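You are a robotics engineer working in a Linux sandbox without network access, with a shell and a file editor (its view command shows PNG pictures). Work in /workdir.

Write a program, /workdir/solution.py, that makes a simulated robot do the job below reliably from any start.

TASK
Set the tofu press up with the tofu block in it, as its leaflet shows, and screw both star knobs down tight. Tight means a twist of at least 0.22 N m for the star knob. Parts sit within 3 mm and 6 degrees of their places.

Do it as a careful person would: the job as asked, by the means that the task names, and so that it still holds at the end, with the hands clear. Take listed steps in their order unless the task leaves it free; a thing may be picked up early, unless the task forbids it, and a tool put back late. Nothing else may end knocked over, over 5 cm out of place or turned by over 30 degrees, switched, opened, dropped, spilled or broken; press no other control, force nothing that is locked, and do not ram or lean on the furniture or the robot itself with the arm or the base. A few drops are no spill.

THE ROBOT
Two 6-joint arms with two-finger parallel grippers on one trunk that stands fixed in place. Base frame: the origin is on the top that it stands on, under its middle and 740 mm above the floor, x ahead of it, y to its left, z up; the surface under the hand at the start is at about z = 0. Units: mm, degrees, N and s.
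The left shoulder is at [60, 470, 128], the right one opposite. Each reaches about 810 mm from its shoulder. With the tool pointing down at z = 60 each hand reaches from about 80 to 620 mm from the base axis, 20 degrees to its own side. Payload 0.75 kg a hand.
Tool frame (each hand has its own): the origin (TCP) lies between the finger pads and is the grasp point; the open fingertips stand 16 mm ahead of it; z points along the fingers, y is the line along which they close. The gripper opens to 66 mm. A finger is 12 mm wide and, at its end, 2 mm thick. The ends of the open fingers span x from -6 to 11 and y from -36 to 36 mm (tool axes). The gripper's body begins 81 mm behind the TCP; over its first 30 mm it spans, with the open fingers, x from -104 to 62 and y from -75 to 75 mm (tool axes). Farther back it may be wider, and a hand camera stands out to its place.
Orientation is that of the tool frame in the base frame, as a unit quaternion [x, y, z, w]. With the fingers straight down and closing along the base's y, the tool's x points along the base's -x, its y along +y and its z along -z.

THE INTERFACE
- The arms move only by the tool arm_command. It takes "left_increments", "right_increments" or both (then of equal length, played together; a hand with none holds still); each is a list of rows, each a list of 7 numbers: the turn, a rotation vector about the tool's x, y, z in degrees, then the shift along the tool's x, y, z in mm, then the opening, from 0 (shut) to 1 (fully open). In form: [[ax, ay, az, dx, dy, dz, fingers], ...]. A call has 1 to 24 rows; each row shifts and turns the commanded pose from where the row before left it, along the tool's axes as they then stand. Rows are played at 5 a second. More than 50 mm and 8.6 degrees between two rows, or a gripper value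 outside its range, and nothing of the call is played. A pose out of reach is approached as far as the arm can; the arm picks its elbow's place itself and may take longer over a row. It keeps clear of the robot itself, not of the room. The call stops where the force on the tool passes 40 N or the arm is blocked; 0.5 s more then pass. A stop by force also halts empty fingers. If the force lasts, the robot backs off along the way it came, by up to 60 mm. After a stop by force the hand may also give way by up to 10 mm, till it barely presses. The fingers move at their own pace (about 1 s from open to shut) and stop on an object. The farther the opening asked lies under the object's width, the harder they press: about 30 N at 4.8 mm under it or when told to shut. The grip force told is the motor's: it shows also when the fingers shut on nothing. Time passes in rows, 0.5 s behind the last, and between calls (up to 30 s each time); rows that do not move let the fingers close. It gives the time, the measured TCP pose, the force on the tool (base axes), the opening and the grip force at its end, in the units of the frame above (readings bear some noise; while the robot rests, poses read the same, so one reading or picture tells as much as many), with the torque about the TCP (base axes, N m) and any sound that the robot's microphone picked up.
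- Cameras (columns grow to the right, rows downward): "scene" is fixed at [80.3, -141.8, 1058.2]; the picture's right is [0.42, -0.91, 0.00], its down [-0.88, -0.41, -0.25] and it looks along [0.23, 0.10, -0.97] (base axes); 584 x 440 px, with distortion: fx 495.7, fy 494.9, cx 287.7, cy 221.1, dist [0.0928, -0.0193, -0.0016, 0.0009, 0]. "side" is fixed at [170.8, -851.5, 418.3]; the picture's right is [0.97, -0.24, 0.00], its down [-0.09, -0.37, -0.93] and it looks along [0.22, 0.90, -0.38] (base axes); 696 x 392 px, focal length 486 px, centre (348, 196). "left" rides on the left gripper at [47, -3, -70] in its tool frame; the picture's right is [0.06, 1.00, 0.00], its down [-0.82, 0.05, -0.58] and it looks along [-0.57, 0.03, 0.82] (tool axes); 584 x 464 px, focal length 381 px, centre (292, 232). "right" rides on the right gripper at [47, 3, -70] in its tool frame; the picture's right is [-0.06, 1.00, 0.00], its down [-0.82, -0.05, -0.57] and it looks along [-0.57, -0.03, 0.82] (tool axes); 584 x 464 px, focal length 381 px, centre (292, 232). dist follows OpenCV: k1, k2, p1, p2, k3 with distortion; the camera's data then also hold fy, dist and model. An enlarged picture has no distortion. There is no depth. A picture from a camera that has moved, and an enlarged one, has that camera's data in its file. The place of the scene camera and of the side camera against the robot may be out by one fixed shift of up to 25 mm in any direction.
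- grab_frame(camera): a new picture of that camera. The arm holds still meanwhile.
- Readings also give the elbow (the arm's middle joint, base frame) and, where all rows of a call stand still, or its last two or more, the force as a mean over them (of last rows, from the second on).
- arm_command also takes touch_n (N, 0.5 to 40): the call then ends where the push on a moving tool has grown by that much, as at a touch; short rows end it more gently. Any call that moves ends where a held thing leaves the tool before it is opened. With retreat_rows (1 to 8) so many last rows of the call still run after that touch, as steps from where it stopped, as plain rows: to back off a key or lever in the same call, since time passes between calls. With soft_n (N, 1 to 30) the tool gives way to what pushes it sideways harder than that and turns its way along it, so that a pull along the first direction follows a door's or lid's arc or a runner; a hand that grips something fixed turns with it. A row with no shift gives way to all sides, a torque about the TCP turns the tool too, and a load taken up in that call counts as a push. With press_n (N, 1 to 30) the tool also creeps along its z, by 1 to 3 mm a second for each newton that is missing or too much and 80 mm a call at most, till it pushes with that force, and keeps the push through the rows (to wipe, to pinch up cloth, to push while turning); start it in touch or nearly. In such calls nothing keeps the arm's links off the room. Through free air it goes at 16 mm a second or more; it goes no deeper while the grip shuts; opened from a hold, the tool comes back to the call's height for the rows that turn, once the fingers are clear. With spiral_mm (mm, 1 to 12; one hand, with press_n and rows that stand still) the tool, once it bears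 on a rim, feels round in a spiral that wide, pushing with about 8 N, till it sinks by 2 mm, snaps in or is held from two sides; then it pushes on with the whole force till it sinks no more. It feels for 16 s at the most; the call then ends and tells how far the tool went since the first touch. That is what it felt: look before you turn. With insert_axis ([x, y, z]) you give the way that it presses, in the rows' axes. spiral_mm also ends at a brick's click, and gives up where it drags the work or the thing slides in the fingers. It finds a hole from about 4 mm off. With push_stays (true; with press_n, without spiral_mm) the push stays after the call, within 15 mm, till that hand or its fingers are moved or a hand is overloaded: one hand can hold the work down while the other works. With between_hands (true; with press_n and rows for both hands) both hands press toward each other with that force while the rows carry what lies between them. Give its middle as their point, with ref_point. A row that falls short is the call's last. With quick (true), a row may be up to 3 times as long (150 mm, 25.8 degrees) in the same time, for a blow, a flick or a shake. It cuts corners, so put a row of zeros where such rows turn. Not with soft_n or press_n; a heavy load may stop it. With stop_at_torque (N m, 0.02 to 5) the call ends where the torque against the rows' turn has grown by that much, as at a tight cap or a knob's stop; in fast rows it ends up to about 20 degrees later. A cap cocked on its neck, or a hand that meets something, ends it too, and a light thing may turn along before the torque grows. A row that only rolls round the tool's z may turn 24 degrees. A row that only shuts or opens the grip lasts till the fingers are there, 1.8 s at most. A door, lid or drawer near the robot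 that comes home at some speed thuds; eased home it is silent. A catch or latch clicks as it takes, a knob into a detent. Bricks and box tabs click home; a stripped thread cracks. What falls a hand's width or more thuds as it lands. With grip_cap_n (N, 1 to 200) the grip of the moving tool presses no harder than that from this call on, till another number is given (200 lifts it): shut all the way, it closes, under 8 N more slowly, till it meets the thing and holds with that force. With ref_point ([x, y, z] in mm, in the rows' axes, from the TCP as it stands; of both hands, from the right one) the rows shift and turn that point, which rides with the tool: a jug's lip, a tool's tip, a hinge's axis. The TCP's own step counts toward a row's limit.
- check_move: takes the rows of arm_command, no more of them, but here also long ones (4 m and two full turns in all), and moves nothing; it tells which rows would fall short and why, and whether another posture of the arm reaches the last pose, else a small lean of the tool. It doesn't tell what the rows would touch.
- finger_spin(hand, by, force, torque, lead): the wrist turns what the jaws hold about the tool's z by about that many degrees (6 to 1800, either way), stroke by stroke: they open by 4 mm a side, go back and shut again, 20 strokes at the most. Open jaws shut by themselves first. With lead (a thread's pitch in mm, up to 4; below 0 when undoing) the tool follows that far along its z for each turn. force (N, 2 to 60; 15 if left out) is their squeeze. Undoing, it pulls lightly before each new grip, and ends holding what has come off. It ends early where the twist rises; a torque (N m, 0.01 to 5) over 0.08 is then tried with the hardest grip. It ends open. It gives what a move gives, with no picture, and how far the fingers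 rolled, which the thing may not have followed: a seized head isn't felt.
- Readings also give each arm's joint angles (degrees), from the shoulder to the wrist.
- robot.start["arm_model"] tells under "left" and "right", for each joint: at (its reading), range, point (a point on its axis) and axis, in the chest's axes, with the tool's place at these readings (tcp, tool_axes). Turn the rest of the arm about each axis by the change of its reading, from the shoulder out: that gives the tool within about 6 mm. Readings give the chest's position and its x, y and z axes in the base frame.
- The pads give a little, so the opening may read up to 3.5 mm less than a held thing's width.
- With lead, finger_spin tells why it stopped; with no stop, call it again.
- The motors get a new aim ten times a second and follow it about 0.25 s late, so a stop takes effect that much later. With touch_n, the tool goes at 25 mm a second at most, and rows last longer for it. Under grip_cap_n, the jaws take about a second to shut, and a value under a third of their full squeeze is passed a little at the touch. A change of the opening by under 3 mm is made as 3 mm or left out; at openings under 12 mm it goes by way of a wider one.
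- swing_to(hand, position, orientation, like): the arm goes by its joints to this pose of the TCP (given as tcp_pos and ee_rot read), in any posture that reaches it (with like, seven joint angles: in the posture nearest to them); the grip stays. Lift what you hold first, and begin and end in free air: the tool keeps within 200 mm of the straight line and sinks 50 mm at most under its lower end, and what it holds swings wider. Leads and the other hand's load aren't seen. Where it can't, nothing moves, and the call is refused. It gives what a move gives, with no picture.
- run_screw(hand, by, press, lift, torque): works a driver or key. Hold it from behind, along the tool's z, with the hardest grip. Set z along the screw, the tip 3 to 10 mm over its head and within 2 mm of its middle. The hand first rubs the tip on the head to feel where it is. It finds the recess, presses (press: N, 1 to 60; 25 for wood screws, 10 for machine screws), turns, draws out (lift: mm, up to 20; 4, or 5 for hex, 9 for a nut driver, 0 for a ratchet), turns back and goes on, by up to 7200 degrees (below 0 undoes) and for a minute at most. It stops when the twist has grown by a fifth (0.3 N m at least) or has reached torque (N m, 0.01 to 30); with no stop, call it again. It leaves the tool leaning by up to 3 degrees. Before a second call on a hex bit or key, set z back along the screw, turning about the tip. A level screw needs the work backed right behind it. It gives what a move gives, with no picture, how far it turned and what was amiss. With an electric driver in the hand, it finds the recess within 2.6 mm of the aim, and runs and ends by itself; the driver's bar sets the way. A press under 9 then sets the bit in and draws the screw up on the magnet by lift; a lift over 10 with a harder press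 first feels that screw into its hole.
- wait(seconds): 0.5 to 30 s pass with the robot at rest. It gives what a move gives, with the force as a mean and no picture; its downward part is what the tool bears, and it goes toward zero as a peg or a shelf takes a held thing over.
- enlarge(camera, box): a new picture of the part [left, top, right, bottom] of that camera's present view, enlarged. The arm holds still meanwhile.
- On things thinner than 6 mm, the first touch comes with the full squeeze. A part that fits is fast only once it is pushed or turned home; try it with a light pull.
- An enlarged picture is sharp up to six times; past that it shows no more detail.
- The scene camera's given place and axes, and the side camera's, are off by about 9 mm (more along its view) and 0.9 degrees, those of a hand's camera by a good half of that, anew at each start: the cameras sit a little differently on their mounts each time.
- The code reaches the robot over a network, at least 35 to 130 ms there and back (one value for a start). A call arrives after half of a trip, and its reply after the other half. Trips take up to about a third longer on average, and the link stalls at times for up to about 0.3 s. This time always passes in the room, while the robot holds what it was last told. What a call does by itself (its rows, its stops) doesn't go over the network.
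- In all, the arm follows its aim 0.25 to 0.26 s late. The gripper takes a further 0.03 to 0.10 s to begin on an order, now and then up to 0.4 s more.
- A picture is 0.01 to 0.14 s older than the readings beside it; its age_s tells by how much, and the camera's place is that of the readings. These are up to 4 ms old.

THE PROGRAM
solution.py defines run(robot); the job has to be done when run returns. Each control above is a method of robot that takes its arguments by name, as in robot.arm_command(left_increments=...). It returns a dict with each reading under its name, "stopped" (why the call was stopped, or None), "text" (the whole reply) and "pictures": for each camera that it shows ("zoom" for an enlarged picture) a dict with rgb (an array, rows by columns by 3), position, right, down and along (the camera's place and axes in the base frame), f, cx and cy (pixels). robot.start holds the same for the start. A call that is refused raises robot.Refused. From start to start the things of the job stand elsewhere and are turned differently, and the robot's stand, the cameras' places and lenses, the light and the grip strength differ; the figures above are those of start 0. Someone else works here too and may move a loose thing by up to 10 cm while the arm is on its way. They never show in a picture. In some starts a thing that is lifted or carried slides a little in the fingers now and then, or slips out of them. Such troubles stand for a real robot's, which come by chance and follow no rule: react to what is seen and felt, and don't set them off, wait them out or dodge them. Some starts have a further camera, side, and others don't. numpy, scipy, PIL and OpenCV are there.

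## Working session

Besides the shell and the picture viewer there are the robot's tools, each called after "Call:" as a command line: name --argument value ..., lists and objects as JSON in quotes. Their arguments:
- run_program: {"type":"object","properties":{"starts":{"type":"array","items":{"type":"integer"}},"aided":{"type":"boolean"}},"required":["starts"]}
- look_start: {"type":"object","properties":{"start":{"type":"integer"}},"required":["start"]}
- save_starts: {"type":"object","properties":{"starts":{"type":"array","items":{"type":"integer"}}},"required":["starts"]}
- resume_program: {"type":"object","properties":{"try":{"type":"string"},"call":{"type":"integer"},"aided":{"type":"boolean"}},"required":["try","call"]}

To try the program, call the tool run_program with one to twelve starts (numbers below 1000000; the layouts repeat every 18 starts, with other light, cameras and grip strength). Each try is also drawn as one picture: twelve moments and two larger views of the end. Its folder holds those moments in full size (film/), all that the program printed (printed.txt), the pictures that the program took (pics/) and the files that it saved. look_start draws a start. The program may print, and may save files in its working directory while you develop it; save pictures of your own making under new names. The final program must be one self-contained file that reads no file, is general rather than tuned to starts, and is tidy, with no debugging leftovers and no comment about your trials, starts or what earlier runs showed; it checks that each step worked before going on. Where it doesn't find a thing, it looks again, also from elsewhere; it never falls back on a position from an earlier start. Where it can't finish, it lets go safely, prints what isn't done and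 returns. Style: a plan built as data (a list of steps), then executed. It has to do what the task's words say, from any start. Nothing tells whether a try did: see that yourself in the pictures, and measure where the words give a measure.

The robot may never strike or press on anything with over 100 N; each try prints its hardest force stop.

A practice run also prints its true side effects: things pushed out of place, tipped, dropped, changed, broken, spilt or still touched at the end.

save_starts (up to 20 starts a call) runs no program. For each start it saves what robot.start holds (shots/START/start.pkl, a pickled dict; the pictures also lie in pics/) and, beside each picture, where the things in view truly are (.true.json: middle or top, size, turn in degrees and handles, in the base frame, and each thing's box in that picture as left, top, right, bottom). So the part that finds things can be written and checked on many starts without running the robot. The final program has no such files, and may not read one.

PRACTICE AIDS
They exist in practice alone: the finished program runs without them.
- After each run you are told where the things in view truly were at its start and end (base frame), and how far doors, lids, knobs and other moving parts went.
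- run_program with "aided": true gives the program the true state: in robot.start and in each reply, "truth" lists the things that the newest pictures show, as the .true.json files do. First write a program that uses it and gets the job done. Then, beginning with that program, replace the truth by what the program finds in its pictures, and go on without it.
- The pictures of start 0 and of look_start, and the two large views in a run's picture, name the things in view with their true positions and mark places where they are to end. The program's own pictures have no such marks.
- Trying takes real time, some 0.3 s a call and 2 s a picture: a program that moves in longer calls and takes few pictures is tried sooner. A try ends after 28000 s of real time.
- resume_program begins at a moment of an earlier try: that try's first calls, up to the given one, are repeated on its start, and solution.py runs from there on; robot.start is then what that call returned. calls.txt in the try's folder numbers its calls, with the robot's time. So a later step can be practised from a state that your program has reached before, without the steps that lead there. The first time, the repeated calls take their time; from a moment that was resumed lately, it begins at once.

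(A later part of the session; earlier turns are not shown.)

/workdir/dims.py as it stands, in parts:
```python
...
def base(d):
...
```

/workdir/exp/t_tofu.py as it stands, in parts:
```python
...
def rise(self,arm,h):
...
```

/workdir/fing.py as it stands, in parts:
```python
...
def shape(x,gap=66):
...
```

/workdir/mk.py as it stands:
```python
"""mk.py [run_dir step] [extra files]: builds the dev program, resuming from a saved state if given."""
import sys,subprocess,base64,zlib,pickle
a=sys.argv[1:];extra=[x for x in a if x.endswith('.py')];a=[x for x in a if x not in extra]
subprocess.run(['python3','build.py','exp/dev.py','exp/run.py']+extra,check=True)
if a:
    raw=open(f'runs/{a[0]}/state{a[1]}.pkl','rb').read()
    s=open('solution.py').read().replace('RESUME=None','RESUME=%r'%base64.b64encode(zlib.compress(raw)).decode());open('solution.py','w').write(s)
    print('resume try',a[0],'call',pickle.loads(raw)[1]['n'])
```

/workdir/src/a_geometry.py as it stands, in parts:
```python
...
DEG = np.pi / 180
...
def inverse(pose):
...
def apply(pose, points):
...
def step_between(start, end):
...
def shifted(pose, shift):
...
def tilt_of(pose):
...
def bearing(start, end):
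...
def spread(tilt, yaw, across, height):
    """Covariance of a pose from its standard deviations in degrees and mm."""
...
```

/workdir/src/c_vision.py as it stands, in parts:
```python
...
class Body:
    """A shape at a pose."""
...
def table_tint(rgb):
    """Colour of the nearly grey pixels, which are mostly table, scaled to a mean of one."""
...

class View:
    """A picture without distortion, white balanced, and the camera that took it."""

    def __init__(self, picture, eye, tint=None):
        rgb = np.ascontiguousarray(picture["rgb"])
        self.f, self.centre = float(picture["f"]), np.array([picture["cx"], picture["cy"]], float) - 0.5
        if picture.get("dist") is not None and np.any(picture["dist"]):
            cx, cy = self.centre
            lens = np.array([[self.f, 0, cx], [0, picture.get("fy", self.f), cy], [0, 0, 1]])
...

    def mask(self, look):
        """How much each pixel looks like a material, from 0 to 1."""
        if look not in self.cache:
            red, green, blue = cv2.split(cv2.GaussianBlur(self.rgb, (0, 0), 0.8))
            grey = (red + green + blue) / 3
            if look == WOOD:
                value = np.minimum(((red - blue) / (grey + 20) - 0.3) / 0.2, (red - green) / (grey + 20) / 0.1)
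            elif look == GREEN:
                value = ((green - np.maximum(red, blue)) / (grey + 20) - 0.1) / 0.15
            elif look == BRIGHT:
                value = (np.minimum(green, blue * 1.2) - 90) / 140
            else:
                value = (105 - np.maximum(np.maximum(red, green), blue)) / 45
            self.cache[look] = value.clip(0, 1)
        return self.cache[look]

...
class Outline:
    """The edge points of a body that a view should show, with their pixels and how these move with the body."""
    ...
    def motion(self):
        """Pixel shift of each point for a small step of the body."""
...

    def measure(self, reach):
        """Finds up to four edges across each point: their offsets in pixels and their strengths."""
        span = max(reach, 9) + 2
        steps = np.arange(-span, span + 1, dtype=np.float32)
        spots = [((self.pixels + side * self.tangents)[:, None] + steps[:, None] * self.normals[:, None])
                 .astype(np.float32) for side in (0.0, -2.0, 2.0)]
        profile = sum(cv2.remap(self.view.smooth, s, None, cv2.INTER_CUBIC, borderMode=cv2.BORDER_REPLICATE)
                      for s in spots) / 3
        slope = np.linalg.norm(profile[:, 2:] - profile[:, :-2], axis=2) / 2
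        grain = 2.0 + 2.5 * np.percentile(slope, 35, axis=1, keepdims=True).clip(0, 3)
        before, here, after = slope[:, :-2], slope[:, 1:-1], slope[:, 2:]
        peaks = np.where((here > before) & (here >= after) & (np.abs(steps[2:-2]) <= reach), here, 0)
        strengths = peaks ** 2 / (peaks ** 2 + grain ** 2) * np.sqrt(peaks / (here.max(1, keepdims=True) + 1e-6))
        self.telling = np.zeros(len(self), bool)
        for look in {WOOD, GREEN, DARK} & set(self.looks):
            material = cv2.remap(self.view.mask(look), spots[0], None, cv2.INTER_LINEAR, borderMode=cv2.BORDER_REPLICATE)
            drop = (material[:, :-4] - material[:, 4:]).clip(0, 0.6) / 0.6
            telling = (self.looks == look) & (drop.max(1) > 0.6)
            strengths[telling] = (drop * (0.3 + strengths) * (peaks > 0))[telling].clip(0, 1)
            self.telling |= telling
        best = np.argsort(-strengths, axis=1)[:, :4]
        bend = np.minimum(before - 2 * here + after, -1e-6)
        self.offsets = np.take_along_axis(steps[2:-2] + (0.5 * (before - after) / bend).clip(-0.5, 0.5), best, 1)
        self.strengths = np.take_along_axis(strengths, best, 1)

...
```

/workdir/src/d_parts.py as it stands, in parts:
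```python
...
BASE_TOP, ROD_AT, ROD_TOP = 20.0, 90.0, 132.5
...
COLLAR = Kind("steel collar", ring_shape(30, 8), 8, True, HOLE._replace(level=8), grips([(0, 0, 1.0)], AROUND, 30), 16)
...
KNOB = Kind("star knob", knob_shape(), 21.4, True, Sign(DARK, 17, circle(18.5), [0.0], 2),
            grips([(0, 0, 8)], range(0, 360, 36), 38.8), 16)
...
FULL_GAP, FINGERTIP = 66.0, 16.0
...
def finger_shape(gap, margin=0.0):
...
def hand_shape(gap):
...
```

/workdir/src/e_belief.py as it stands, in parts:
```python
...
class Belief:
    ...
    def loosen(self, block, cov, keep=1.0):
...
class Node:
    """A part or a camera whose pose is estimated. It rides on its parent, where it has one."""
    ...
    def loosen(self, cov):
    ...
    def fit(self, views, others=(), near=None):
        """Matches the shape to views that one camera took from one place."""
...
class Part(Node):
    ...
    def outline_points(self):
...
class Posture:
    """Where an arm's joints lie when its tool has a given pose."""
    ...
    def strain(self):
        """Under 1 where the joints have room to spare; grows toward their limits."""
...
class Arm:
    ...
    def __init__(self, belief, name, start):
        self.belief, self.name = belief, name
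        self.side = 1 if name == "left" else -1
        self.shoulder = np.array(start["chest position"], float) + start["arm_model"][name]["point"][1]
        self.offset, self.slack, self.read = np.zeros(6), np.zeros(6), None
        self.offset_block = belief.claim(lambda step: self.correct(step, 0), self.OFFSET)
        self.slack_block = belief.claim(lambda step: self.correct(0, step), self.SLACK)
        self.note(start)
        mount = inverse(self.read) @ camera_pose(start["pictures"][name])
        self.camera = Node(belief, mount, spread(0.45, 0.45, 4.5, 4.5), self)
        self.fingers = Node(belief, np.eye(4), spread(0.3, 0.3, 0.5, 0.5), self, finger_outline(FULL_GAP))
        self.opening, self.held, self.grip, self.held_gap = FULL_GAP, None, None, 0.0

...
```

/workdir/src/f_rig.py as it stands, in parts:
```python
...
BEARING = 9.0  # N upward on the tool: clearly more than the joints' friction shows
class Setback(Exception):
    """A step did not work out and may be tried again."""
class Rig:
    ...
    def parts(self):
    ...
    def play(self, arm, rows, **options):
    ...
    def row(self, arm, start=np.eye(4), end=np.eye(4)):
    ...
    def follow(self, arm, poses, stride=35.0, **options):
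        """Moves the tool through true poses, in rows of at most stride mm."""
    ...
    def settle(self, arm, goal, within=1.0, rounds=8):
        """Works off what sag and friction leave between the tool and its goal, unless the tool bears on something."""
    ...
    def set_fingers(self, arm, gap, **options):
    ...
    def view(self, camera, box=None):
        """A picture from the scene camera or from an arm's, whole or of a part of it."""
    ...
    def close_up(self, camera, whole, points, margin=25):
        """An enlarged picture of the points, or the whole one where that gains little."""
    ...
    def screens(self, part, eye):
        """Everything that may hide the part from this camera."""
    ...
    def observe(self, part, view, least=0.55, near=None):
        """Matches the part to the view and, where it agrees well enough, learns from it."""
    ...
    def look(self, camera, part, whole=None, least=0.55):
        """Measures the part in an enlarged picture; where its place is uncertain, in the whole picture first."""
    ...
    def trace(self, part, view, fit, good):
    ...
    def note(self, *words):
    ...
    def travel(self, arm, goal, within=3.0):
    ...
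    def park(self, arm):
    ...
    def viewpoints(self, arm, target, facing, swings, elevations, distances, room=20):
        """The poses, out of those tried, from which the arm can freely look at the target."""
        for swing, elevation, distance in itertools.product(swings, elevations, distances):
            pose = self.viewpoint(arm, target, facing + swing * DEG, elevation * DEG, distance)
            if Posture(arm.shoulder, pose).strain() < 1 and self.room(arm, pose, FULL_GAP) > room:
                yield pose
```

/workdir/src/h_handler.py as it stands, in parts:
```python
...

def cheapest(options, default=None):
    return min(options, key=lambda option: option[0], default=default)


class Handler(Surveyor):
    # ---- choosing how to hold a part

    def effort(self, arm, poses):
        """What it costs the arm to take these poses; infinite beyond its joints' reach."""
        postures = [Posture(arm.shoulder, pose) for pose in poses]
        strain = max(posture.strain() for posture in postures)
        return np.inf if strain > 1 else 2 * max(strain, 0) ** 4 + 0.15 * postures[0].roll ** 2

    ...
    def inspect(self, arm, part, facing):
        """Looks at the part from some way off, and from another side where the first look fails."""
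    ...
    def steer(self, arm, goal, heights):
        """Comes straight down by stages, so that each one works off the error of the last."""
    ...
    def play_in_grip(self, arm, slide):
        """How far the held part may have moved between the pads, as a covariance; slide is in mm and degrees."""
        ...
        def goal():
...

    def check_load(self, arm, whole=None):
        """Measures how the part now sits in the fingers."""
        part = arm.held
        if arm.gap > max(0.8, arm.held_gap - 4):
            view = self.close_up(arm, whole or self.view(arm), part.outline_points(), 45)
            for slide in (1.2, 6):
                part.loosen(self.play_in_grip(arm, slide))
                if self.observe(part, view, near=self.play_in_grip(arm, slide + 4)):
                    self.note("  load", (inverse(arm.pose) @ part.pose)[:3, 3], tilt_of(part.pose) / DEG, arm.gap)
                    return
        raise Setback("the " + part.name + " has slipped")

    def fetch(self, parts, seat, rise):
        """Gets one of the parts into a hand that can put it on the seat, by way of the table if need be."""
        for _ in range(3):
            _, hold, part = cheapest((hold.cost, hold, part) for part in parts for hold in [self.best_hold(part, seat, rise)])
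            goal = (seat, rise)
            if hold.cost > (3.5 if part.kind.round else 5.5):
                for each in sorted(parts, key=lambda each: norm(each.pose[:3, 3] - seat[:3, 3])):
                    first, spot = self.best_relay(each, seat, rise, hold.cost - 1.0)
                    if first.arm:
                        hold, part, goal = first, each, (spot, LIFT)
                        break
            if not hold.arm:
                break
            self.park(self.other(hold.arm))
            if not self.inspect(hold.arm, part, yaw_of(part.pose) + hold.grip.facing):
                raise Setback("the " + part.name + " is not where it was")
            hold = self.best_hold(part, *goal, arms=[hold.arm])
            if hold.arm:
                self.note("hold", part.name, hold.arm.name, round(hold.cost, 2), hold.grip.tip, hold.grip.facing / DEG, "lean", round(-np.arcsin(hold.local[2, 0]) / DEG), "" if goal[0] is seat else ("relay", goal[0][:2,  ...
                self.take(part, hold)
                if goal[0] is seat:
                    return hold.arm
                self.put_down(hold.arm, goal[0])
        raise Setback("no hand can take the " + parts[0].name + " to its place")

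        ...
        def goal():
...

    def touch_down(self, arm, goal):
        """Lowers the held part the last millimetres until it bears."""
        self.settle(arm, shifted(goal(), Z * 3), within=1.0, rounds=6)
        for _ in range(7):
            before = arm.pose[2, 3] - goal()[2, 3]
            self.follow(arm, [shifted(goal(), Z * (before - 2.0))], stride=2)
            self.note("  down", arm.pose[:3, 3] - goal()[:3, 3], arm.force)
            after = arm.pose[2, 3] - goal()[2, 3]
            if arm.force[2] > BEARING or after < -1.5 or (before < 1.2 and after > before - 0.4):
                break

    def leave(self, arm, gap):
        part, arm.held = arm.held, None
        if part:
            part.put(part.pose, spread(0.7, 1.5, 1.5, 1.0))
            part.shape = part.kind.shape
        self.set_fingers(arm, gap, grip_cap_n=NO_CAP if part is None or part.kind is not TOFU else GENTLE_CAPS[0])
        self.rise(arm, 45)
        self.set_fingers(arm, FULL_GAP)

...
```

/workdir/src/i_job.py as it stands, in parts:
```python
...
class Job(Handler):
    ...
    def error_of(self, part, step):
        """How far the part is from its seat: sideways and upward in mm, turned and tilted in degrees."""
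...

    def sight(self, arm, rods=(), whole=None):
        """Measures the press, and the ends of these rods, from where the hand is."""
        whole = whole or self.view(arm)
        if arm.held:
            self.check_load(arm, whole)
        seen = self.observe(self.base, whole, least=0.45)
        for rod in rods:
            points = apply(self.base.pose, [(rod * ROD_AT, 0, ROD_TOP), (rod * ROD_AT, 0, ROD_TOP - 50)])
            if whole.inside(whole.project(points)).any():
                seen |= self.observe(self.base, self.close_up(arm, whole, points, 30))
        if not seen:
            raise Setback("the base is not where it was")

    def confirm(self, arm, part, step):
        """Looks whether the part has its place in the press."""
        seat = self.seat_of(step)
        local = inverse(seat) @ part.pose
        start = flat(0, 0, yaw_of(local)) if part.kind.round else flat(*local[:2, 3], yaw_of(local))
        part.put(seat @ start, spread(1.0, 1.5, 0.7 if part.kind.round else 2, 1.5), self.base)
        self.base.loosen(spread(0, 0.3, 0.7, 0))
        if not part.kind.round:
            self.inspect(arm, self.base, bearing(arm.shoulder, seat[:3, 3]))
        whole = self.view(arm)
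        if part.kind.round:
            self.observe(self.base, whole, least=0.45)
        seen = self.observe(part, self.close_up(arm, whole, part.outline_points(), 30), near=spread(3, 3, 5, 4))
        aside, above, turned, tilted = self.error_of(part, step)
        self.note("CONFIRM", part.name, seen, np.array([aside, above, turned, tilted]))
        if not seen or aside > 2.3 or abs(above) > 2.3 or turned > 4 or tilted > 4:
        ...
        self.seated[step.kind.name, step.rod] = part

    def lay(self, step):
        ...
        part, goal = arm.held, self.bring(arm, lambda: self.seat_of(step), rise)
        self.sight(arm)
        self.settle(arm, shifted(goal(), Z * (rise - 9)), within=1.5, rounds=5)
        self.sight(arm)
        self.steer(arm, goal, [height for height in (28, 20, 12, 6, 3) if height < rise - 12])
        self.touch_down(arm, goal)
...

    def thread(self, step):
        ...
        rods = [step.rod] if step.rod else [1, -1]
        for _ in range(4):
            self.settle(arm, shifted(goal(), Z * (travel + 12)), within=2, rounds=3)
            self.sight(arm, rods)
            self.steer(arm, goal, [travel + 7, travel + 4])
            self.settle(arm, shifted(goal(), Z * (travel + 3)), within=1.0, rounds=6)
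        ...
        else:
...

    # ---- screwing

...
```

Call:
resume_program --try "014_start11" --call 132 --aided true

```text
start 11: the program ran to its end; ended at 246 s after 75 calls; force stops 0; side effects: tp plate is still touched; picture: runs/022_start11/film.png
truly, at the start (base frame, mm): press base middle [254.0, 87.0, 66.0], turned 98.0 degrees; drip pan middle [440.0, 309.0, 11.0], turned 91.0 degrees; draining grid middle [237.0, 286.0, 19.0], turned 180.0 degrees; tofu block middle [320.0, 487.0, 25.0], turned -102.0 degrees; pressing board middle [435.0, -205.0, 17.0], turned -94.0 degrees; steel collar middle [121.0, -14.0, 4.0], turned -79.0 degrees; spacer sleeve middle [423.0, 170.0, 12.0], turned -65.0 degrees; steel collar middle [239.0, -76.0, 4.0], turned 72.0 degrees; spacer sleeve middle [255.0, -203.0, 12.0], turned 39.0 degrees; star knob middle [325.0, -291.0, 11.0], turned 112.0 degrees; star knob middle [425.0, 45.0, 11.0], turned 177.0 degrees; tofu press leaflet middle [624.0, 93.0, 133.0], turned -92.0 degrees; tofu dish middle [320.0, 487.0, 5.0], turned -102.0 degrees
truly, at the end (base frame, mm): press base middle [254.0, 87.0, 66.0], turned 98.0 degrees; drip pan middle [256.0, 87.0, 31.0], turned 98.0 degrees; draining grid middle [256.0, 87.0, 43.0], turned 98.0 degrees; tofu block middle [254.0, 87.0, 53.0], turned 98.0 degrees; pressing board middle [229.0, -520.0, 276.0], turned 164.0 degrees; steel collar middle [121.0, -14.0, 4.0], turned -79.0 degrees; spacer sleeve middle [423.0, 170.0, 12.0], turned -65.0 degrees; steel collar middle [239.0, -76.0, 4.0], turned 72.0 degrees; spacer sleeve middle [255.0, -203.0, 12.0], turned 39.0 degrees; star knob middle [325.0, -291.0, 11.0], turned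 112.0 degrees; star knob middle [425.0, 45.0, 11.0], turned 177.0 degrees; tofu dish middle [320.0, 487.0, 5.0], turned -102.0 degrees; salt pot middle [307.0, -740.0, 21.0], turned -90.0 degrees; juice glass middle [397.0, -740.0, 43.0], turned -90.0 degrees; pepper shaker middle [237.0, -840.0, 31.0], turned -90.0 degrees
```

```bash
cd /workdir && ./lg 022_start11 400 | grep -v "^fit.* ok" | tail -n 70
```

```text
# PARTS [('leaflet', [529.0, 93.0]), ('base', [256.0, 85.0]), ('board', [437.0, -210.0]), ('pan', [257.0, 85.0]), ('grid', [257.0, 85.0]), ('block', [322.0, 484.0]), ('knob', [427.0, 41.0]), ('knob', [328.0, -296.0]), ('collar', [
# == 2 put the tofu on the grid call 133 cpu 0
# hold tofu block left 0.48 [ 0. 0. 15.] 0.0 lean 0 
# grip tofu block 46.2 7.8 [-0.31 -1.06 30.06] [ 0.1 -0.2 3.6]
# load [-0.46 0.01 30.4 ] 1.2850018772967173 46.2
# load [-0.5 0.16 30.52] 0.6304166036175989 46.2
# load [-0.13 0.31 29.98] 0.6673419654302277 46.2
# down [-0.2 -0.45 1.1 ] [ 1.8 -1.2 4.9]
# down [-0.19 -0.66 1.11] [0.2 1.2 5.1]
# CONFIRM tofu block True [ 1.06 -0.31 0.19 1.27]
# == 3 put the pressing board on the rods call 181 cpu 2
# hold pressing board right 2.49 [ 0. 0. 17.] 0.0 lean 18 
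# grip pressing board 17.4 200 [ 8.13 -0.26 34.8 ] [0.1 0.5 6.7]
# load [ 8.15 -0.16 34.7 ] 1.4399558013838794 17.4
# load [ 7.8 -0.15 34.8 ] 0.18707534063197273 17.4
fit014 right base BAD sh 0.00 n 0 sur 0.0 rot [0. 0. 0.] pos [0. 0. 0.] TRUE-est [-2. 2. 0.] tilt 0
fit015 right base BAD sh 0.00 n 0 sur 0.0 rot [0. 0. 0.] pos [0. 0. 0.] TRUE-est [-2. 2. 0.] tilt 0
Traceback (most recent call last):
  File "solution.py", line 1735, in run
    g.note('==',i,step.words,'call',g.robot.n,'cpu',round(time.process_time()));step.action(g,step)
  File "solution.py", line 1569, in thread
    self.sight(arm, rods)
  File "solution.py", line 1526, in sight
    raise Setback("the base is not where it was")
<run_path>.Setback: the base is not where it was
```

```bash
cd /workdir && cat mont.py | head -20; python3 mont.py tmp/a.jpg 3 500 runs/022_start11/fit01[0-5].jpg
```

```text
import cv2,sys,numpy as np
# usage: mont.py out cols width files...
out,cols,w=sys.argv[1],int(sys.argv[2]),int(sys.argv[3]);fs=sys.argv[4:]
ims=[]
for f in fs:
    im=cv2.imread(f);h=int(w*464/584)
    s=min(w/im.shape[1],h/im.shape[0]);im=cv2.resize(im,None,fx=s,fy=s,interpolation=cv2.INTER_AREA)
    c=np.zeros((h,w,3),np.uint8);c[:im.shape[0],:im.shape[1]]=im[:h,:w]
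    cv2.putText(c,f.split('/')[-1][:-4],(3,14),0,.5,(0,255,255),1);ims.append(c)
while len(ims)%cols: ims.append(ims[0]*0)
cv2.imwrite(out,np.vstack([np.hstack(ims[i:i+cols]) for i in range(0,len(ims),cols)]))
```

View /workdir/tmp/a.jpg

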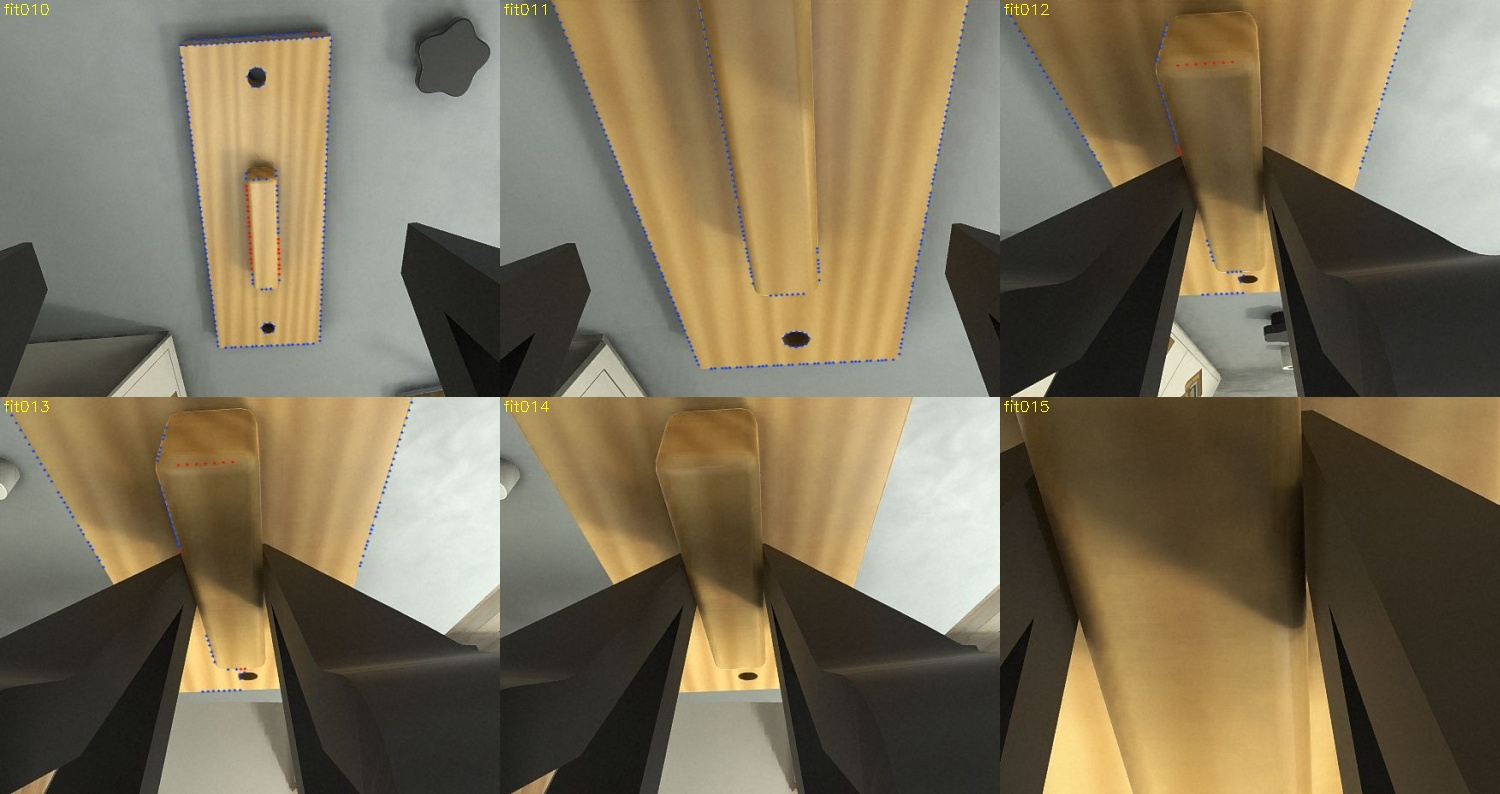

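```bash
cd /workdir && cat > ed.py <<'EOF'
def sub(f,a,b,n=1):
    f='/workdir/src/'+f if '/' not in f else f
    s=open(f).read();assert a in s,(f,a[:80]);open(f,'w').write(s.replace(a,b,n))
def cut(f,start,end,new):
    f='/workdir/src/'+f if '/' not in f else f
    s=open(f).read();i=s.index(start);j=s.index(end,i+1) if end else len(s);open(f,'w').write(s[:i]+new+s[j:])
EOF
python3 - <<'EOF'
from ed import *
cut('c_vision.py','class View:','    def mask(self, look):','''class Lens:
    """How a camera, which is anything with a pose, maps the room to pixels."""

    def __init__(self, eye, f, centre, size):
        self.eye, self.f, self.centre, self.size = eye, f, centre, size

    def project(self, points):
        local = apply(inverse(self.eye.pose), points)
        return self.f * local[..., :2] / np.maximum(local[..., 2:], 1.0) + self.centre

    def rays(self, pixels):
        flat_rays = (np.asarray(pixels, float) - self.centre) / self.f
        return np.concatenate([flat_rays, np.ones_like(flat_rays[..., :1])], -1) @ self.eye.pose[:3, :3].T

    def on_level(self, pixels, z):
        rays, origin = self.rays(pixels), self.eye.pose[:3, 3]
        return origin + rays * (z - origin[2]) / np.minimum(rays[..., 2:], -1e-3)

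    def inside(self, pixels, margin=0.0):
        return np.all((pixels >= margin) & (pixels <= self.size - 1 - margin), axis=-1)


class View(Lens):
    """A picture without distortion, white balanced, and the camera that took it."""

    def __init__(self, picture, eye):
        rgb = np.ascontiguousarray(picture["rgb"])
        super().__init__(eye, float(picture["f"]), np.array([picture["cx"], picture["cy"]], float) - 0.5,
                         np.array(rgb.shape[1::-1]))
        if picture.get("dist") is not None and np.any(picture["dist"]):
            cx, cy = self.centre
            lens = np.array([[self.f, 0, cx], [0, picture.get("fy", self.f), cy], [0, 0, 1]])
            rgb = cv2.undistort(rgb, lens, np.array(picture["dist"], float), None,
                                np.array([[self.f, 0, cx], [0, self.f, cy], [0, 0, 1]]))
        self.tint = table_tint(rgb)
        self.rgb = rgb.astype(np.float32) / self.tint.astype(np.float32)
        red, green, blue = cv2.split(self.rgb)
        self.grey = (red + green + blue) / 3
        self.channels = cv2.merge([self.grey, 0.7 * (red - blue), 0.9 * (green - (red + blue) / 2)])
        self.smooth = cv2.GaussianBlur(self.channels, (0, 0), 0.8)
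        self.cache = {}

''')
sub('c_vision.py','''    def measure(self, reach):''','''    def blur(self, reach):
        """How many mm a point that lies reach from the body's origin would stay uncertain after a fit."""
        jacobian = np.einsum("ni,nij->nj", self.normals, self.motion()) / ([reach] * 3 + [1] * 3)
        return float(np.sqrt(np.trace(np.linalg.inv(jacobian.T @ jacobian / 4 + np.eye(6) / 25))))

    def measure(self, reach):''')
sub('e_belief.py','''        self.fingers = Node(''','''        picture = start["pictures"][name]
        self.optics = (float(picture["f"]), np.array([picture["cx"], picture["cy"]]), 2 * np.array([picture["cx"], picture["cy"]]))
        self.fingers = Node(''')
sub('f_rig.py','''                yield pose
''','''                yield pose

    def vantage(self, arm, parts, target):
        """The pose from which the arm's camera would best measure all of these parts, if there is one."""
        options = []
        for pose in self.viewpoints(arm, target, bearing(arm.shoulder, target), range(-100, 101, 25), (22, 36, 50), (270, 340), 26):
            lens = Lens(Body(None, pose @ arm.camera.local), *arm.optics)
            hands = [Body(finger_shape(round(FULL_GAP), 1.5), pose), Body(hand_shape(round(self.other(arm).gap)), self.other(arm).pose)]
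            blur = sum(Outline(lens, part, hands + [p for p in self.parts if p is not part], 12).blur(90) for part in parts)
            options.append((blur + 0.3 * max(0, Posture(arm.shoulder, pose).strain()) ** 4, pose))
        return cheapest(options, (0, None))[1]
''')
cut('h_handler.py','def cheapest(','class Handler','')
open('src/a_geometry.py','a').write('''

def cheapest(options, default=None):
    return min(options, key=lambda option: option[0], default=default)
''')
cut('h_handler.py','    def check_load(','    def fetch(','''    def check_load(self, arm, wholes=None):
        """Measures how the part now sits in the fingers; wholes gives a picture for each camera that is to look."""
        part = arm.held
        if arm.gap > max(0.8, arm.held_gap - 4):
            views = [self.close_up(camera, whole, part.outline_points(), 45)
                     for camera, whole in (wholes or {arm: self.view(arm)}).items()]
            for slide, enough in ((1.2, all), (6, any)):
                part.loosen(self.play_in_grip(arm, slide))
                if enough([self.observe(part, view, near=self.play_in_grip(arm, slide + 4)) for view in views]):
                    self.note("  load", (inverse(arm.pose) @ part.pose)[:3, 3], tilt_of(part.pose) / DEG, arm.gap)
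                    return
        raise Setback("the " + part.name + " has slipped")

''')
cut('i_job.py','    def sight(','    def confirm(','''    def post_watch(self, arm):
        """The cameras that can tell where the held part is over the press: the other hand's helps with large parts."""
        other, part = self.other(arm), arm.held
        pose = None if part.kind.round else self.vantage(other, [part, self.base], part.pose[:3, 3] - Z * 25)
        if pose is None:
            return [arm] if part.kind.round else [self.scene, arm]
        self.travel(other, pose, within=12)
        return [other, arm]

    def sight(self, arm, cameras, rods=()):
        """Measures the press, the ends of these rods and the held part."""
        wholes, seen = {camera: self.view(camera) for camera in cameras}, False
        for camera, whole in wholes.items():
            if len(Outline(whole, self.base, self.screens(self.base, whole.eye))) < 25:
                continue
            seen |= self.observe(self.base, whole, least=0.45)
            if rods:
                points = apply(self.base.pose, [(rod * ROD_AT, 0, z) for rod in rods for z in (ROD_TOP, ROD_TOP - 50)])
                seen |= self.observe(self.base, self.close_up(camera, whole, points, 30))
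        if not seen:
            raise Setback("the base is not where it was")
        if arm.held:
            self.check_load(arm, wholes)

''')
sub('i_job.py','''        self.sight(arm)
        self.settle(arm, shifted(goal(), Z * (rise - 9)), within=1.5, rounds=5)
        self.sight(arm)
''','''        cameras = self.post_watch(arm)
        self.sight(arm, cameras)
        self.settle(arm, shifted(goal(), Z * (rise - 9)), within=1.5, rounds=5)
        self.sight(arm, cameras)
''')
sub('i_job.py','''        for _ in range(4):
            self.settle(arm, shifted(goal(), Z * (travel + 12)), within=2, rounds=3)
            self.sight(arm, rods)
''','''        cameras = self.post_watch(arm)
        self.sight(arm, cameras, rods)
        for _ in range(4):
            self.settle(arm, shifted(goal(), Z * (travel + 10)), within=1.5, rounds=4)
            self.sight(arm, cameras, rods)
''')
sub('i_job.py','''            self.sight(arm, rods)
            self.note("  now"''','''            self.sight(arm, cameras, rods)
            self.note("  now"''')
sub('i_job.py','''        self.sight(arm)
        self.set_fingers(arm, 56)''','''        self.sight(arm, [arm])
        self.set_fingers(arm, 56)''')
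sub('i_job.py','''        if not part.kind.round:
            self.inspect(''','''        if not part.kind.round:
            self.park(self.other(arm))
            self.inspect(''')
EOF
python3 mk.py 022_start11 3
```

```text
resume try 022_start11 call 181
```

Call:
resume_program --try "022_start11" --call 181 --aided true

```text
start 11: the program ran to its end; ended at 287 s after 55 calls; force stops 0; side effects: none; picture: runs/023_start11/film.png
truly, at the start (base frame, mm): press base middle [254.0, 87.0, 66.0], turned 98.0 degrees; drip pan middle [440.0, 309.0, 11.0], turned 91.0 degrees; draining grid middle [237.0, 286.0, 19.0], turned 180.0 degrees; tofu block middle [320.0, 487.0, 25.0], turned -102.0 degrees; pressing board middle [435.0, -205.0, 17.0], turned -94.0 degrees; steel collar middle [121.0, -14.0, 4.0], turned -79.0 degrees; spacer sleeve middle [423.0, 170.0, 12.0], turned -65.0 degrees; steel collar middle [239.0, -76.0, 4.0], turned 72.0 degrees; spacer sleeve middle [255.0, -203.0, 12.0], turned 39.0 degrees; star knob middle [325.0, -291.0, 11.0], turned 112.0 degrees; star knob middle [425.0, 45.0, 11.0], turned 177.0 degrees; tofu press leaflet middle [624.0, 93.0, 133.0], turned -92.0 degrees; tofu dish middle [320.0, 487.0, 5.0], turned -102.0 degrees
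truly, at the end (base frame, mm): press base middle [254.0, 87.0, 66.0], turned 98.0 degrees; drip pan middle [256.0, 87.0, 31.0], turned 98.0 degrees; draining grid middle [257.0, 86.0, 43.0], turned 98.0 degrees; tofu block middle [255.0, 86.0, 53.0], turned 98.0 degrees; pressing board middle [253.0, 88.0, 91.0], turned -82.0 degrees; steel collar middle [121.0, -14.0, 4.0], turned -79.0 degrees; spacer sleeve middle [423.0, 170.0, 12.0], turned -65.0 degrees; steel collar middle [239.0, -76.0, 4.0], turned 72.0 degrees; spacer sleeve middle [255.0, -203.0, 12.0], turned 39.0 degrees; star knob middle [325.0, -291.0, 11.0], turned 112.0 degrees; star knob middle [425.0, 45.0, 11.0], turned 177.0 degrees; tofu dish middle [320.0, 487.0, 5.0], turned -102.0 degrees; salt pot middle [307.0, -740.0, 21.0], turned -90.0 degrees; juice glass middle [397.0, -740.0, 43.0], turned -90.0 degrees; pepper shaker middle [237.0, -840.0, 31.0], turned -90.0 degrees
```

```bash
cd /workdir && ./lg 023_start11 400 | head -n 40 | cut -c1-200
```

```text
# PARTS [('leaflet', [529.0, 93.0]), ('base', [256.0, 85.0]), ('board', [437.0, -210.0]), ('pan', [257.0, 86.0]), ('grid', [257.0, 85.0]), ('block', [256.0, 84.0]), ('knob', [428.0, 42.0]), ('knob', [
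# == 3 put the pressing board on the rods call 182 cpu 0
fit001 right pressing board ok sh 0.91 n 238 sur 1.7 rot [ 0.12 0.22 -0.18] pos [-1.99 3.14 -0.16] TRUE-est [-0. 2. 0.] tilt 0
# hold pressing board right 2.49 [ 0. 0. 17.] 0.0 lean 18 
fit002 right pressing board ok sh 0.99 n 231 sur 3.2 rot [-0.08 -0.31 0.01] pos [-0.72 0.86 1.51] TRUE-est [-1. 2. -2.] tilt 0
# grip pressing board 17.4 200 [ 6.45 0.51 32.68] [ 0.3 -0.4 3.6]
fit003 right pressing board BAD sh 0.91 n 103 sur 69.6 rot [ 0.82 -1.54 0.29] pos [ 0.24 -0.97 -13.69] TRUE-est [-1. 2. -1.] tilt 0
fit004 right pressing board ok sh 0.83 n 104 sur 5.6 rot [ 0.17 -1.49 0.21] pos [ 0.52 2.31 -14.04] TRUE-est [-1. -2. -1.] tilt 0
# load [ 8.27 -0.72 46.65] 1.167349790487677 17.4
fit005 left base ok sh 0.77 n 107 sur 0.4 rot [ 0.06 -0.09 0.08] pos [ 0.42 -0.09 -0.05] TRUE-est [-3. 2. 0.] tilt 0
fit006 left base ok sh 0.82 n 207 sur 14.3 rot [ 0.21 -0.01 0.07] pos [-0.75 0.72 -0.18] TRUE-est [-1. 2. 0.] tilt 0
fit007 left pressing board ok sh 0.97 n 234 sur 6.9 rot [0.92 0.32 0.1 ] pos [ 0.27 -3.64 -0.6 ] TRUE-est [-2. 2. 0.] tilt 1
fit008 right pressing board ok sh 0.92 n 101 sur 3.5 rot [-0.37 -0.09 0.02] pos [ 0.28 -1.68 0.08] TRUE-est [-2. 3. -0.] tilt 1
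# load [11.18 -0.66 45.6 ] 0.8764612900921743 17.4
fit009 left base ok sh 0.73 n 99 sur 1.7 rot [-0. -0.01 -0.08] pos [ 0.23 -0.25 -0.16] TRUE-est [-3. 2. 0.] tilt 0
fit010 left base ok sh 0.77 n 192 sur 1.9 rot [-0.01 -0.01 0.04] pos [0.24 0.08 0.06] TRUE-est [-3. 2. -0.] tilt 0
fit011 left pressing board ok sh 0.94 n 247 sur 0.8 rot [ 0. 0.13 -0.03] pos [ 0.26 -0.75 -0.2 ] TRUE-est [-3. 2. -1.] tilt 0
fit012 right pressing board ok sh 0.92 n 104 sur 0.5 rot [-0.05 -0.11 -0.01] pos [-0.02 0.19 0.23] TRUE-est [-3. 2. -1.] tilt 0
# load [11.5 -0.65 45.4 ] 0.24488343312098132 17.4
# over [ 0.18 -0.17 -0.02 -0.17 0.25 3.57]
# felt time_s: 269.4 left_tcp_pos: [251.6, 258.0, 196.0] left_ee_rot: [0.64, 0.681, -0.249, 0.254] left_contact_force: [-0.6, -0.1, 0.1] left_mean force: [-0.11, 0.29, 0.59] left_ft_torque: [0.01, 0.0
fit013 left base ok sh 0.71 n 73 sur 0.4 rot [0.01 0.03 0.03] pos [ 0.07 -0.34 0.02] TRUE-est [-3. 2. -0.] tilt 0
fit014 left base ok sh 0.74 n 141 sur 1.3 rot [0.05 0.02 0.07] pos [ 0. -0.18 0.22] TRUE-est [-3. 2. -0.] tilt 0
fit015 right base ok sh 1.00 n 41 sur 6.8 rot [-0.13 -0.29 0.24] pos [-0.4 -0.16 -1.04] TRUE-est [-2. 2. 1.] tilt 0
fit016 right base ok sh 0.98 n 41 sur 8.3 rot [ 0.01 -0.14 0.19] pos [-0.18 0.29 -0.1 ] TRUE-est [-2. 2. 0.] tilt 0
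fit017 left pressing board ok sh 0.99 n 200 sur 18.2 rot [-1.86 0.61 0.51] pos [-1.56 -0.69 -1.08] TRUE-est [-3. 2. 0.] tilt 0
fit018 right pressing board ok sh 0.91 n 102 sur 8.8 rot [-0.2 0.16 -0.22] pos [-0.09 -0.43 1.43] TRUE-est [-3. 2. -1.] tilt 0
# load [11.87 0.43 45.04] 0.28444918294670724 17.4
# now [2.97 1.84 0.18 0.29]
# slid [2.97 1.84 0.18 0.29] [-0.6 -5. 0. ]
fit019 right base ok sh 0.79 n 379 sur 3.2 rot [ 0.16 -0. -0.46] pos [-0.16 2.07 -0.27] TRUE-est [-3. 1. 0.] tilt 0
fit020 right pressing board ok sh 0.96 n 296 sur 0.1 rot [ 0.2 -0.27 0.17] pos [ 0.16 -0.14 -0.04] TRUE-est [-3. 1. 1.] tilt 0
# CONFIRM pressing board True [ 2.79 -0.04 0.02 0.33]
Traceback (most recent call last):
  File "solution.py", line 1775, in run
    g.note('==',i,step.words,'call',g.robot.n,'cpu',round(time.process_time()));step.action(g,step)
  File "solution.py", line 1628, in thread
    self.confirm(arm, part, step)
  File "solution.py", line 1581, in confirm
    raise Setback("the " + part.name + " does not sit right")
```

```bash
cd /workdir && python3 mont.py tmp/a.jpg 2 700 runs/023_start11/fit0{17,19,20,14}.jpg; grep -A22 "felt" runs/023_start11/printed.txt | head -5; ls runs/023_start11/pics | tail -8
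```

```text
  felt time_s: 269.4 left_tcp_pos: [251.6, 258.0, 196.0] left_ee_rot: [0.64, 0.681, -0.249, 0.254] left_contact_force: [-0.6, -0.1, 0.1] left_mean force: [-0.11, 0.29, 0.59] left_ft_torque: [0.01, 0.0, -0.05 [-0.6 -5.   0. ]
  load [11.87  0.43 45.04] 0.28444918294670724 17.4
  now [2.97 1.84 0.18 0.29]
  slid [2.97 1.84 0.18 0.29] [-0.6 -5.   0. ]
CONFIRM pressing board True [ 2.79 -0.04  0.02  0.33]
266_zoom.json
266_zoom.png
267_right.json
267_right.png
268_zoom.json
268_zoom.png
271_scene.json
271_scene.png
```

View /workdir/tmp/a.jpg

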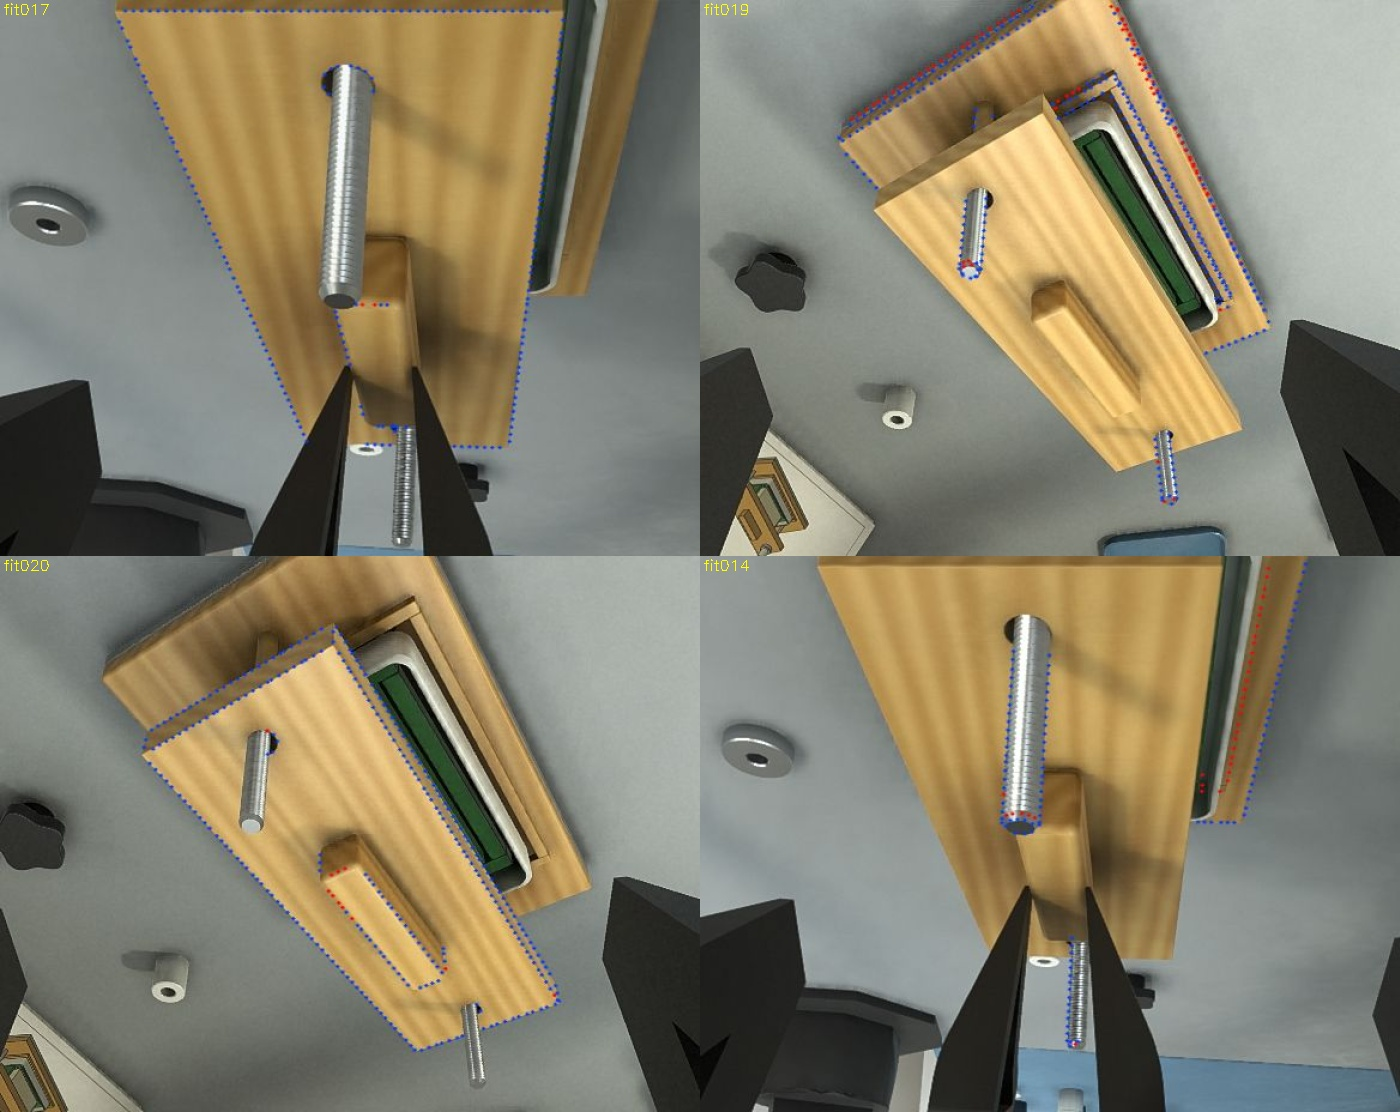

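```bash
cd /workdir && python3 - <<'EOF'
from ed import *
cut('i_job.py','        for _ in range(4):\n            self.settle(arm, shifted(goal(), Z * (travel + 10))','    # ---- screwing','''        for attempt in range(4):
            self.settle(arm, shifted(goal(), Z * (travel + 9)), within=1.5, rounds=4)
            self.sight(arm, cameras, rods)
            self.steer(arm, goal, [travel + 5])
            self.settle(arm, shifted(goal(), Z * (travel + 2.5)), within=0.9, rounds=6)
            self.note("  over", step_between(shifted(goal(), Z * travel), arm.pose) / [DEG, DEG, DEG, 1, 1, 1])
            self.lower(arm, goal, travel - 6)
            self.note("  then", np.array(self.error_of(part, step)), arm.force)
            if self.error_of(part, step)[1] > travel - 3 and (attempt or part.kind.round):
                reply = self.play(arm, [self.row(arm)] * 3, press_n=4, spiral_mm=4,
                                  insert_axis=[float(v) for v in -arm.pose[2, :3]])
                self.note("  felt", reply["text"].split("\\n")[-1][:200], arm.force)
            self.base.loosen(spread(0, 0.2, 0.5, 0))
            self.sight(arm, cameras, rods)
            self.note("  now", np.array(self.error_of(part, step)))
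            if self.error_of(part, step)[1] < travel - 3:
                break
            self.rise(arm, 12)
        else:
            raise Setback("the " + part.name + " does not go on")
        self.steer(arm, goal, np.arange(self.error_of(part, step)[1] - 7, 3, -7))
        if part.kind is not KNOB:
            self.settle(arm, shifted(goal(), Z * 3), within=1.0, rounds=6)
        self.lower(arm, goal, 2 if part.kind is COLLAR else -1.5)
        self.note("  slid", np.array(self.error_of(part, step)), arm.force)
        self.leave(arm, arm.grip.width + 12)
        self.confirm(arm, part, step)

''')
cut('h_handler.py','    def touch_down(','    def leave(','''    def lower(self, arm, goal, depth):
        """Lets the tool down in small steps to this height over the goal, or until the held part bears."""
        stalls = 0
        for _ in range(12):
            before = arm.pose[2, 3] - goal()[2, 3]
            if before < depth + 0.5 or arm.force[2] > BEARING or stalls == (1 if before < 1.2 else 3):
                break
            self.follow(arm, [shifted(goal(), Z * (before - 2.0))], stride=2)
            stalls = stalls + 1 if arm.pose[2, 3] - goal()[2, 3] > before - 0.4 else 0
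            self.note("  down", arm.pose[:3, 3] - goal()[:3, 3], arm.force)

    def touch_down(self, arm, goal):
        self.settle(arm, shifted(goal(), Z * 3), within=1.0, rounds=6)
        self.lower(arm, goal, -2)

''')
EOF
python3 mk.py 022_start11 3
```

```text
resume try 022_start11 call 181
```

Call:
resume_program --try "022_start11" --call 181 --aided true

```text
start 11: the program ran to its end; ended at 318 s after 108 calls; force stops 0; side effects: none; picture: runs/024_start11/film.png
truly, at the start (base frame, mm): press base middle [254.0, 87.0, 66.0], turned 98.0 degrees; drip pan middle [440.0, 309.0, 11.0], turned 91.0 degrees; draining grid middle [237.0, 286.0, 19.0], turned 180.0 degrees; tofu block middle [320.0, 487.0, 25.0], turned -102.0 degrees; pressing board middle [435.0, -205.0, 17.0], turned -94.0 degrees; steel collar middle [121.0, -14.0, 4.0], turned -79.0 degrees; spacer sleeve middle [423.0, 170.0, 12.0], turned -65.0 degrees; steel collar middle [239.0, -76.0, 4.0], turned 72.0 degrees; spacer sleeve middle [255.0, -203.0, 12.0], turned 39.0 degrees; star knob middle [325.0, -291.0, 11.0], turned 112.0 degrees; star knob middle [425.0, 45.0, 11.0], turned 177.0 degrees; tofu press leaflet middle [624.0, 93.0, 133.0], turned -92.0 degrees; tofu dish middle [320.0, 487.0, 5.0], turned -102.0 degrees
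truly, at the end (base frame, mm): press base middle [254.0, 87.0, 66.0], turned 98.0 degrees; drip pan middle [256.0, 87.0, 31.0], turned 98.0 degrees; draining grid middle [257.0, 86.0, 43.0], turned 98.0 degrees; tofu block middle [255.0, 86.0, 53.0], turned 98.0 degrees; pressing board middle [254.0, 88.0, 91.0], turned -83.0 degrees; steel collar middle [-4.0, -80.0, 4.0], turned -31.0 degrees; spacer sleeve middle [423.0, 170.0, 12.0], turned -65.0 degrees; steel collar middle [239.0, -76.0, 4.0], turned 72.0 degrees; spacer sleeve middle [255.0, -203.0, 12.0], turned 39.0 degrees; star knob middle [325.0, -291.0, 11.0], turned 112.0 degrees; star knob middle [425.0, 45.0, 11.0], turned 177.0 degrees; tofu dish middle [320.0, 487.0, 5.0], turned -102.0 degrees; salt pot middle [307.0, -740.0, 21.0], turned -90.0 degrees; juice glass middle [397.0, -740.0, 43.0], turned -90.0 degrees; pepper shaker middle [237.0, -840.0, 31.0], turned -90.0 degrees
```

```bash
cd /workdir && ./lg 024_start11 400 | grep -v "^fit.* ok" | cut -c1-170 | head -150
```

```text
# PARTS [('leaflet', [529.0, 93.0]), ('base', [256.0, 85.0]), ('board', [437.0, -210.0]), ('pan', [257.0, 86.0]), ('grid', [257.0, 85.0]), ('block', [256.0, 84.0]), ('kno
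# == 3 put the pressing board on the rods call 182 cpu 0
# hold pressing board right 2.49 [ 0. 0. 17.] 0.0 lean 18 
# grip pressing board 17.4 200 [ 7.52 0.35 34.51] [ 1. -0.4 5.2]
# load [ 7.45 -0.12 34.13] 1.7821768984804367 17.4
# load [ 9.36 -0.01 39.13] 0.6121031134691823 17.4
# load [ 9.5 -0. 39.06] 0.36103264103629185 17.4
# over [-0.03 0.13 -0.09 -0.78 -0.42 1.21]
# down [-0.68 -0.22 61.02] [ 2.2 5.4 -0.9]
# down [ 0.01 1.48 61.86] [ 2.4 8.5 -0.2]
# down [-0.68 -0.72 60.34] [ 0.2 0.1 -3.1]
# down [-0.58 -0.52 60.75] [ 1.3 2.8 -1.4]
# down [-0.08 -0.12 61.05] [ 0.5 2.4 -0.1]
# down [ 0.01 0.58 61.46] [ 0. 1. -0.8]
# then [ 0.83 61.48 0.21 0.36] [ 0. 1. -0.8]
# load [ 9.4 0.04 39.23] 0.3635001582487633 17.4
# now [ 1.07 61.44 0.16 0.36]
# load [ 9.37 0.06 39.38] 0.16105077143300678 17.4
# over [-0.51 0.33 0.03 0.17 -0.1 3.28]
# down [ 0.66 0.68 55.29] [ 1.6 5.1 -0.3]
# down [ 0.84 0.24 41.13] [ 3.9 10.3 0.4]
# then [ 0.92 41.07 0.3 1.2 ] [ 3.9 10.3 0.4]
# load [ 9.49 0.07 39.12] 1.0975273014000204 17.4
# now [ 0.67 41.53 0.32 1.11]
# down [-0.87 -1.3 2.37] [-2.2 -6.8 -3.2]
# down [0.11 0.71 2.2 ] [-0.9 -2.7 -1.5]
# down [0.31 0.72 1.81] [-0.5 -2. 1.5]
# down [0.1 0.71 0.01] [0.5 2.3 2. ]
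# down [-0.21 0.72 -2.36] [1.7 3. 3.9]
# slid [ 0.88 -2.35 0.07 0.29] [1.7 3. 3.9]
# CONFIRM pressing board True [2.16 0.09 0.11 0.51]
# == 4 put a steel collar on the first rod call 264 cpu 6
# hold steel collar right 1.14 [0. 0. 1.] 119.99999999999999 lean 0 
# grip steel collar 27.9 200 [ 0.91 -0.32 16.52] [-1. -2.1 1.8]
# load [ 0.51 -0.02 16.5 ] 1.5418184992262225 27.9
Traceback (most recent call last):
  File "solution.py", line 1607, in thread
    part, goal = arm.held, self.bring(arm, lambda: self.seat_of(step), travel + 12)
  File "solution.py", line 1476, in bring
    self.travel(arm, shifted(goal(), Z * rise))
  File "solution.py", line 1148, in travel
    raise Setback("the " + arm.name + " arm was stopped: " + reply["stopped"])
<run_path>.Setback: the right arm was stopped: stopped in row 10 (right hand): the held thing left the tool; the commanded pose is now the measured one
```

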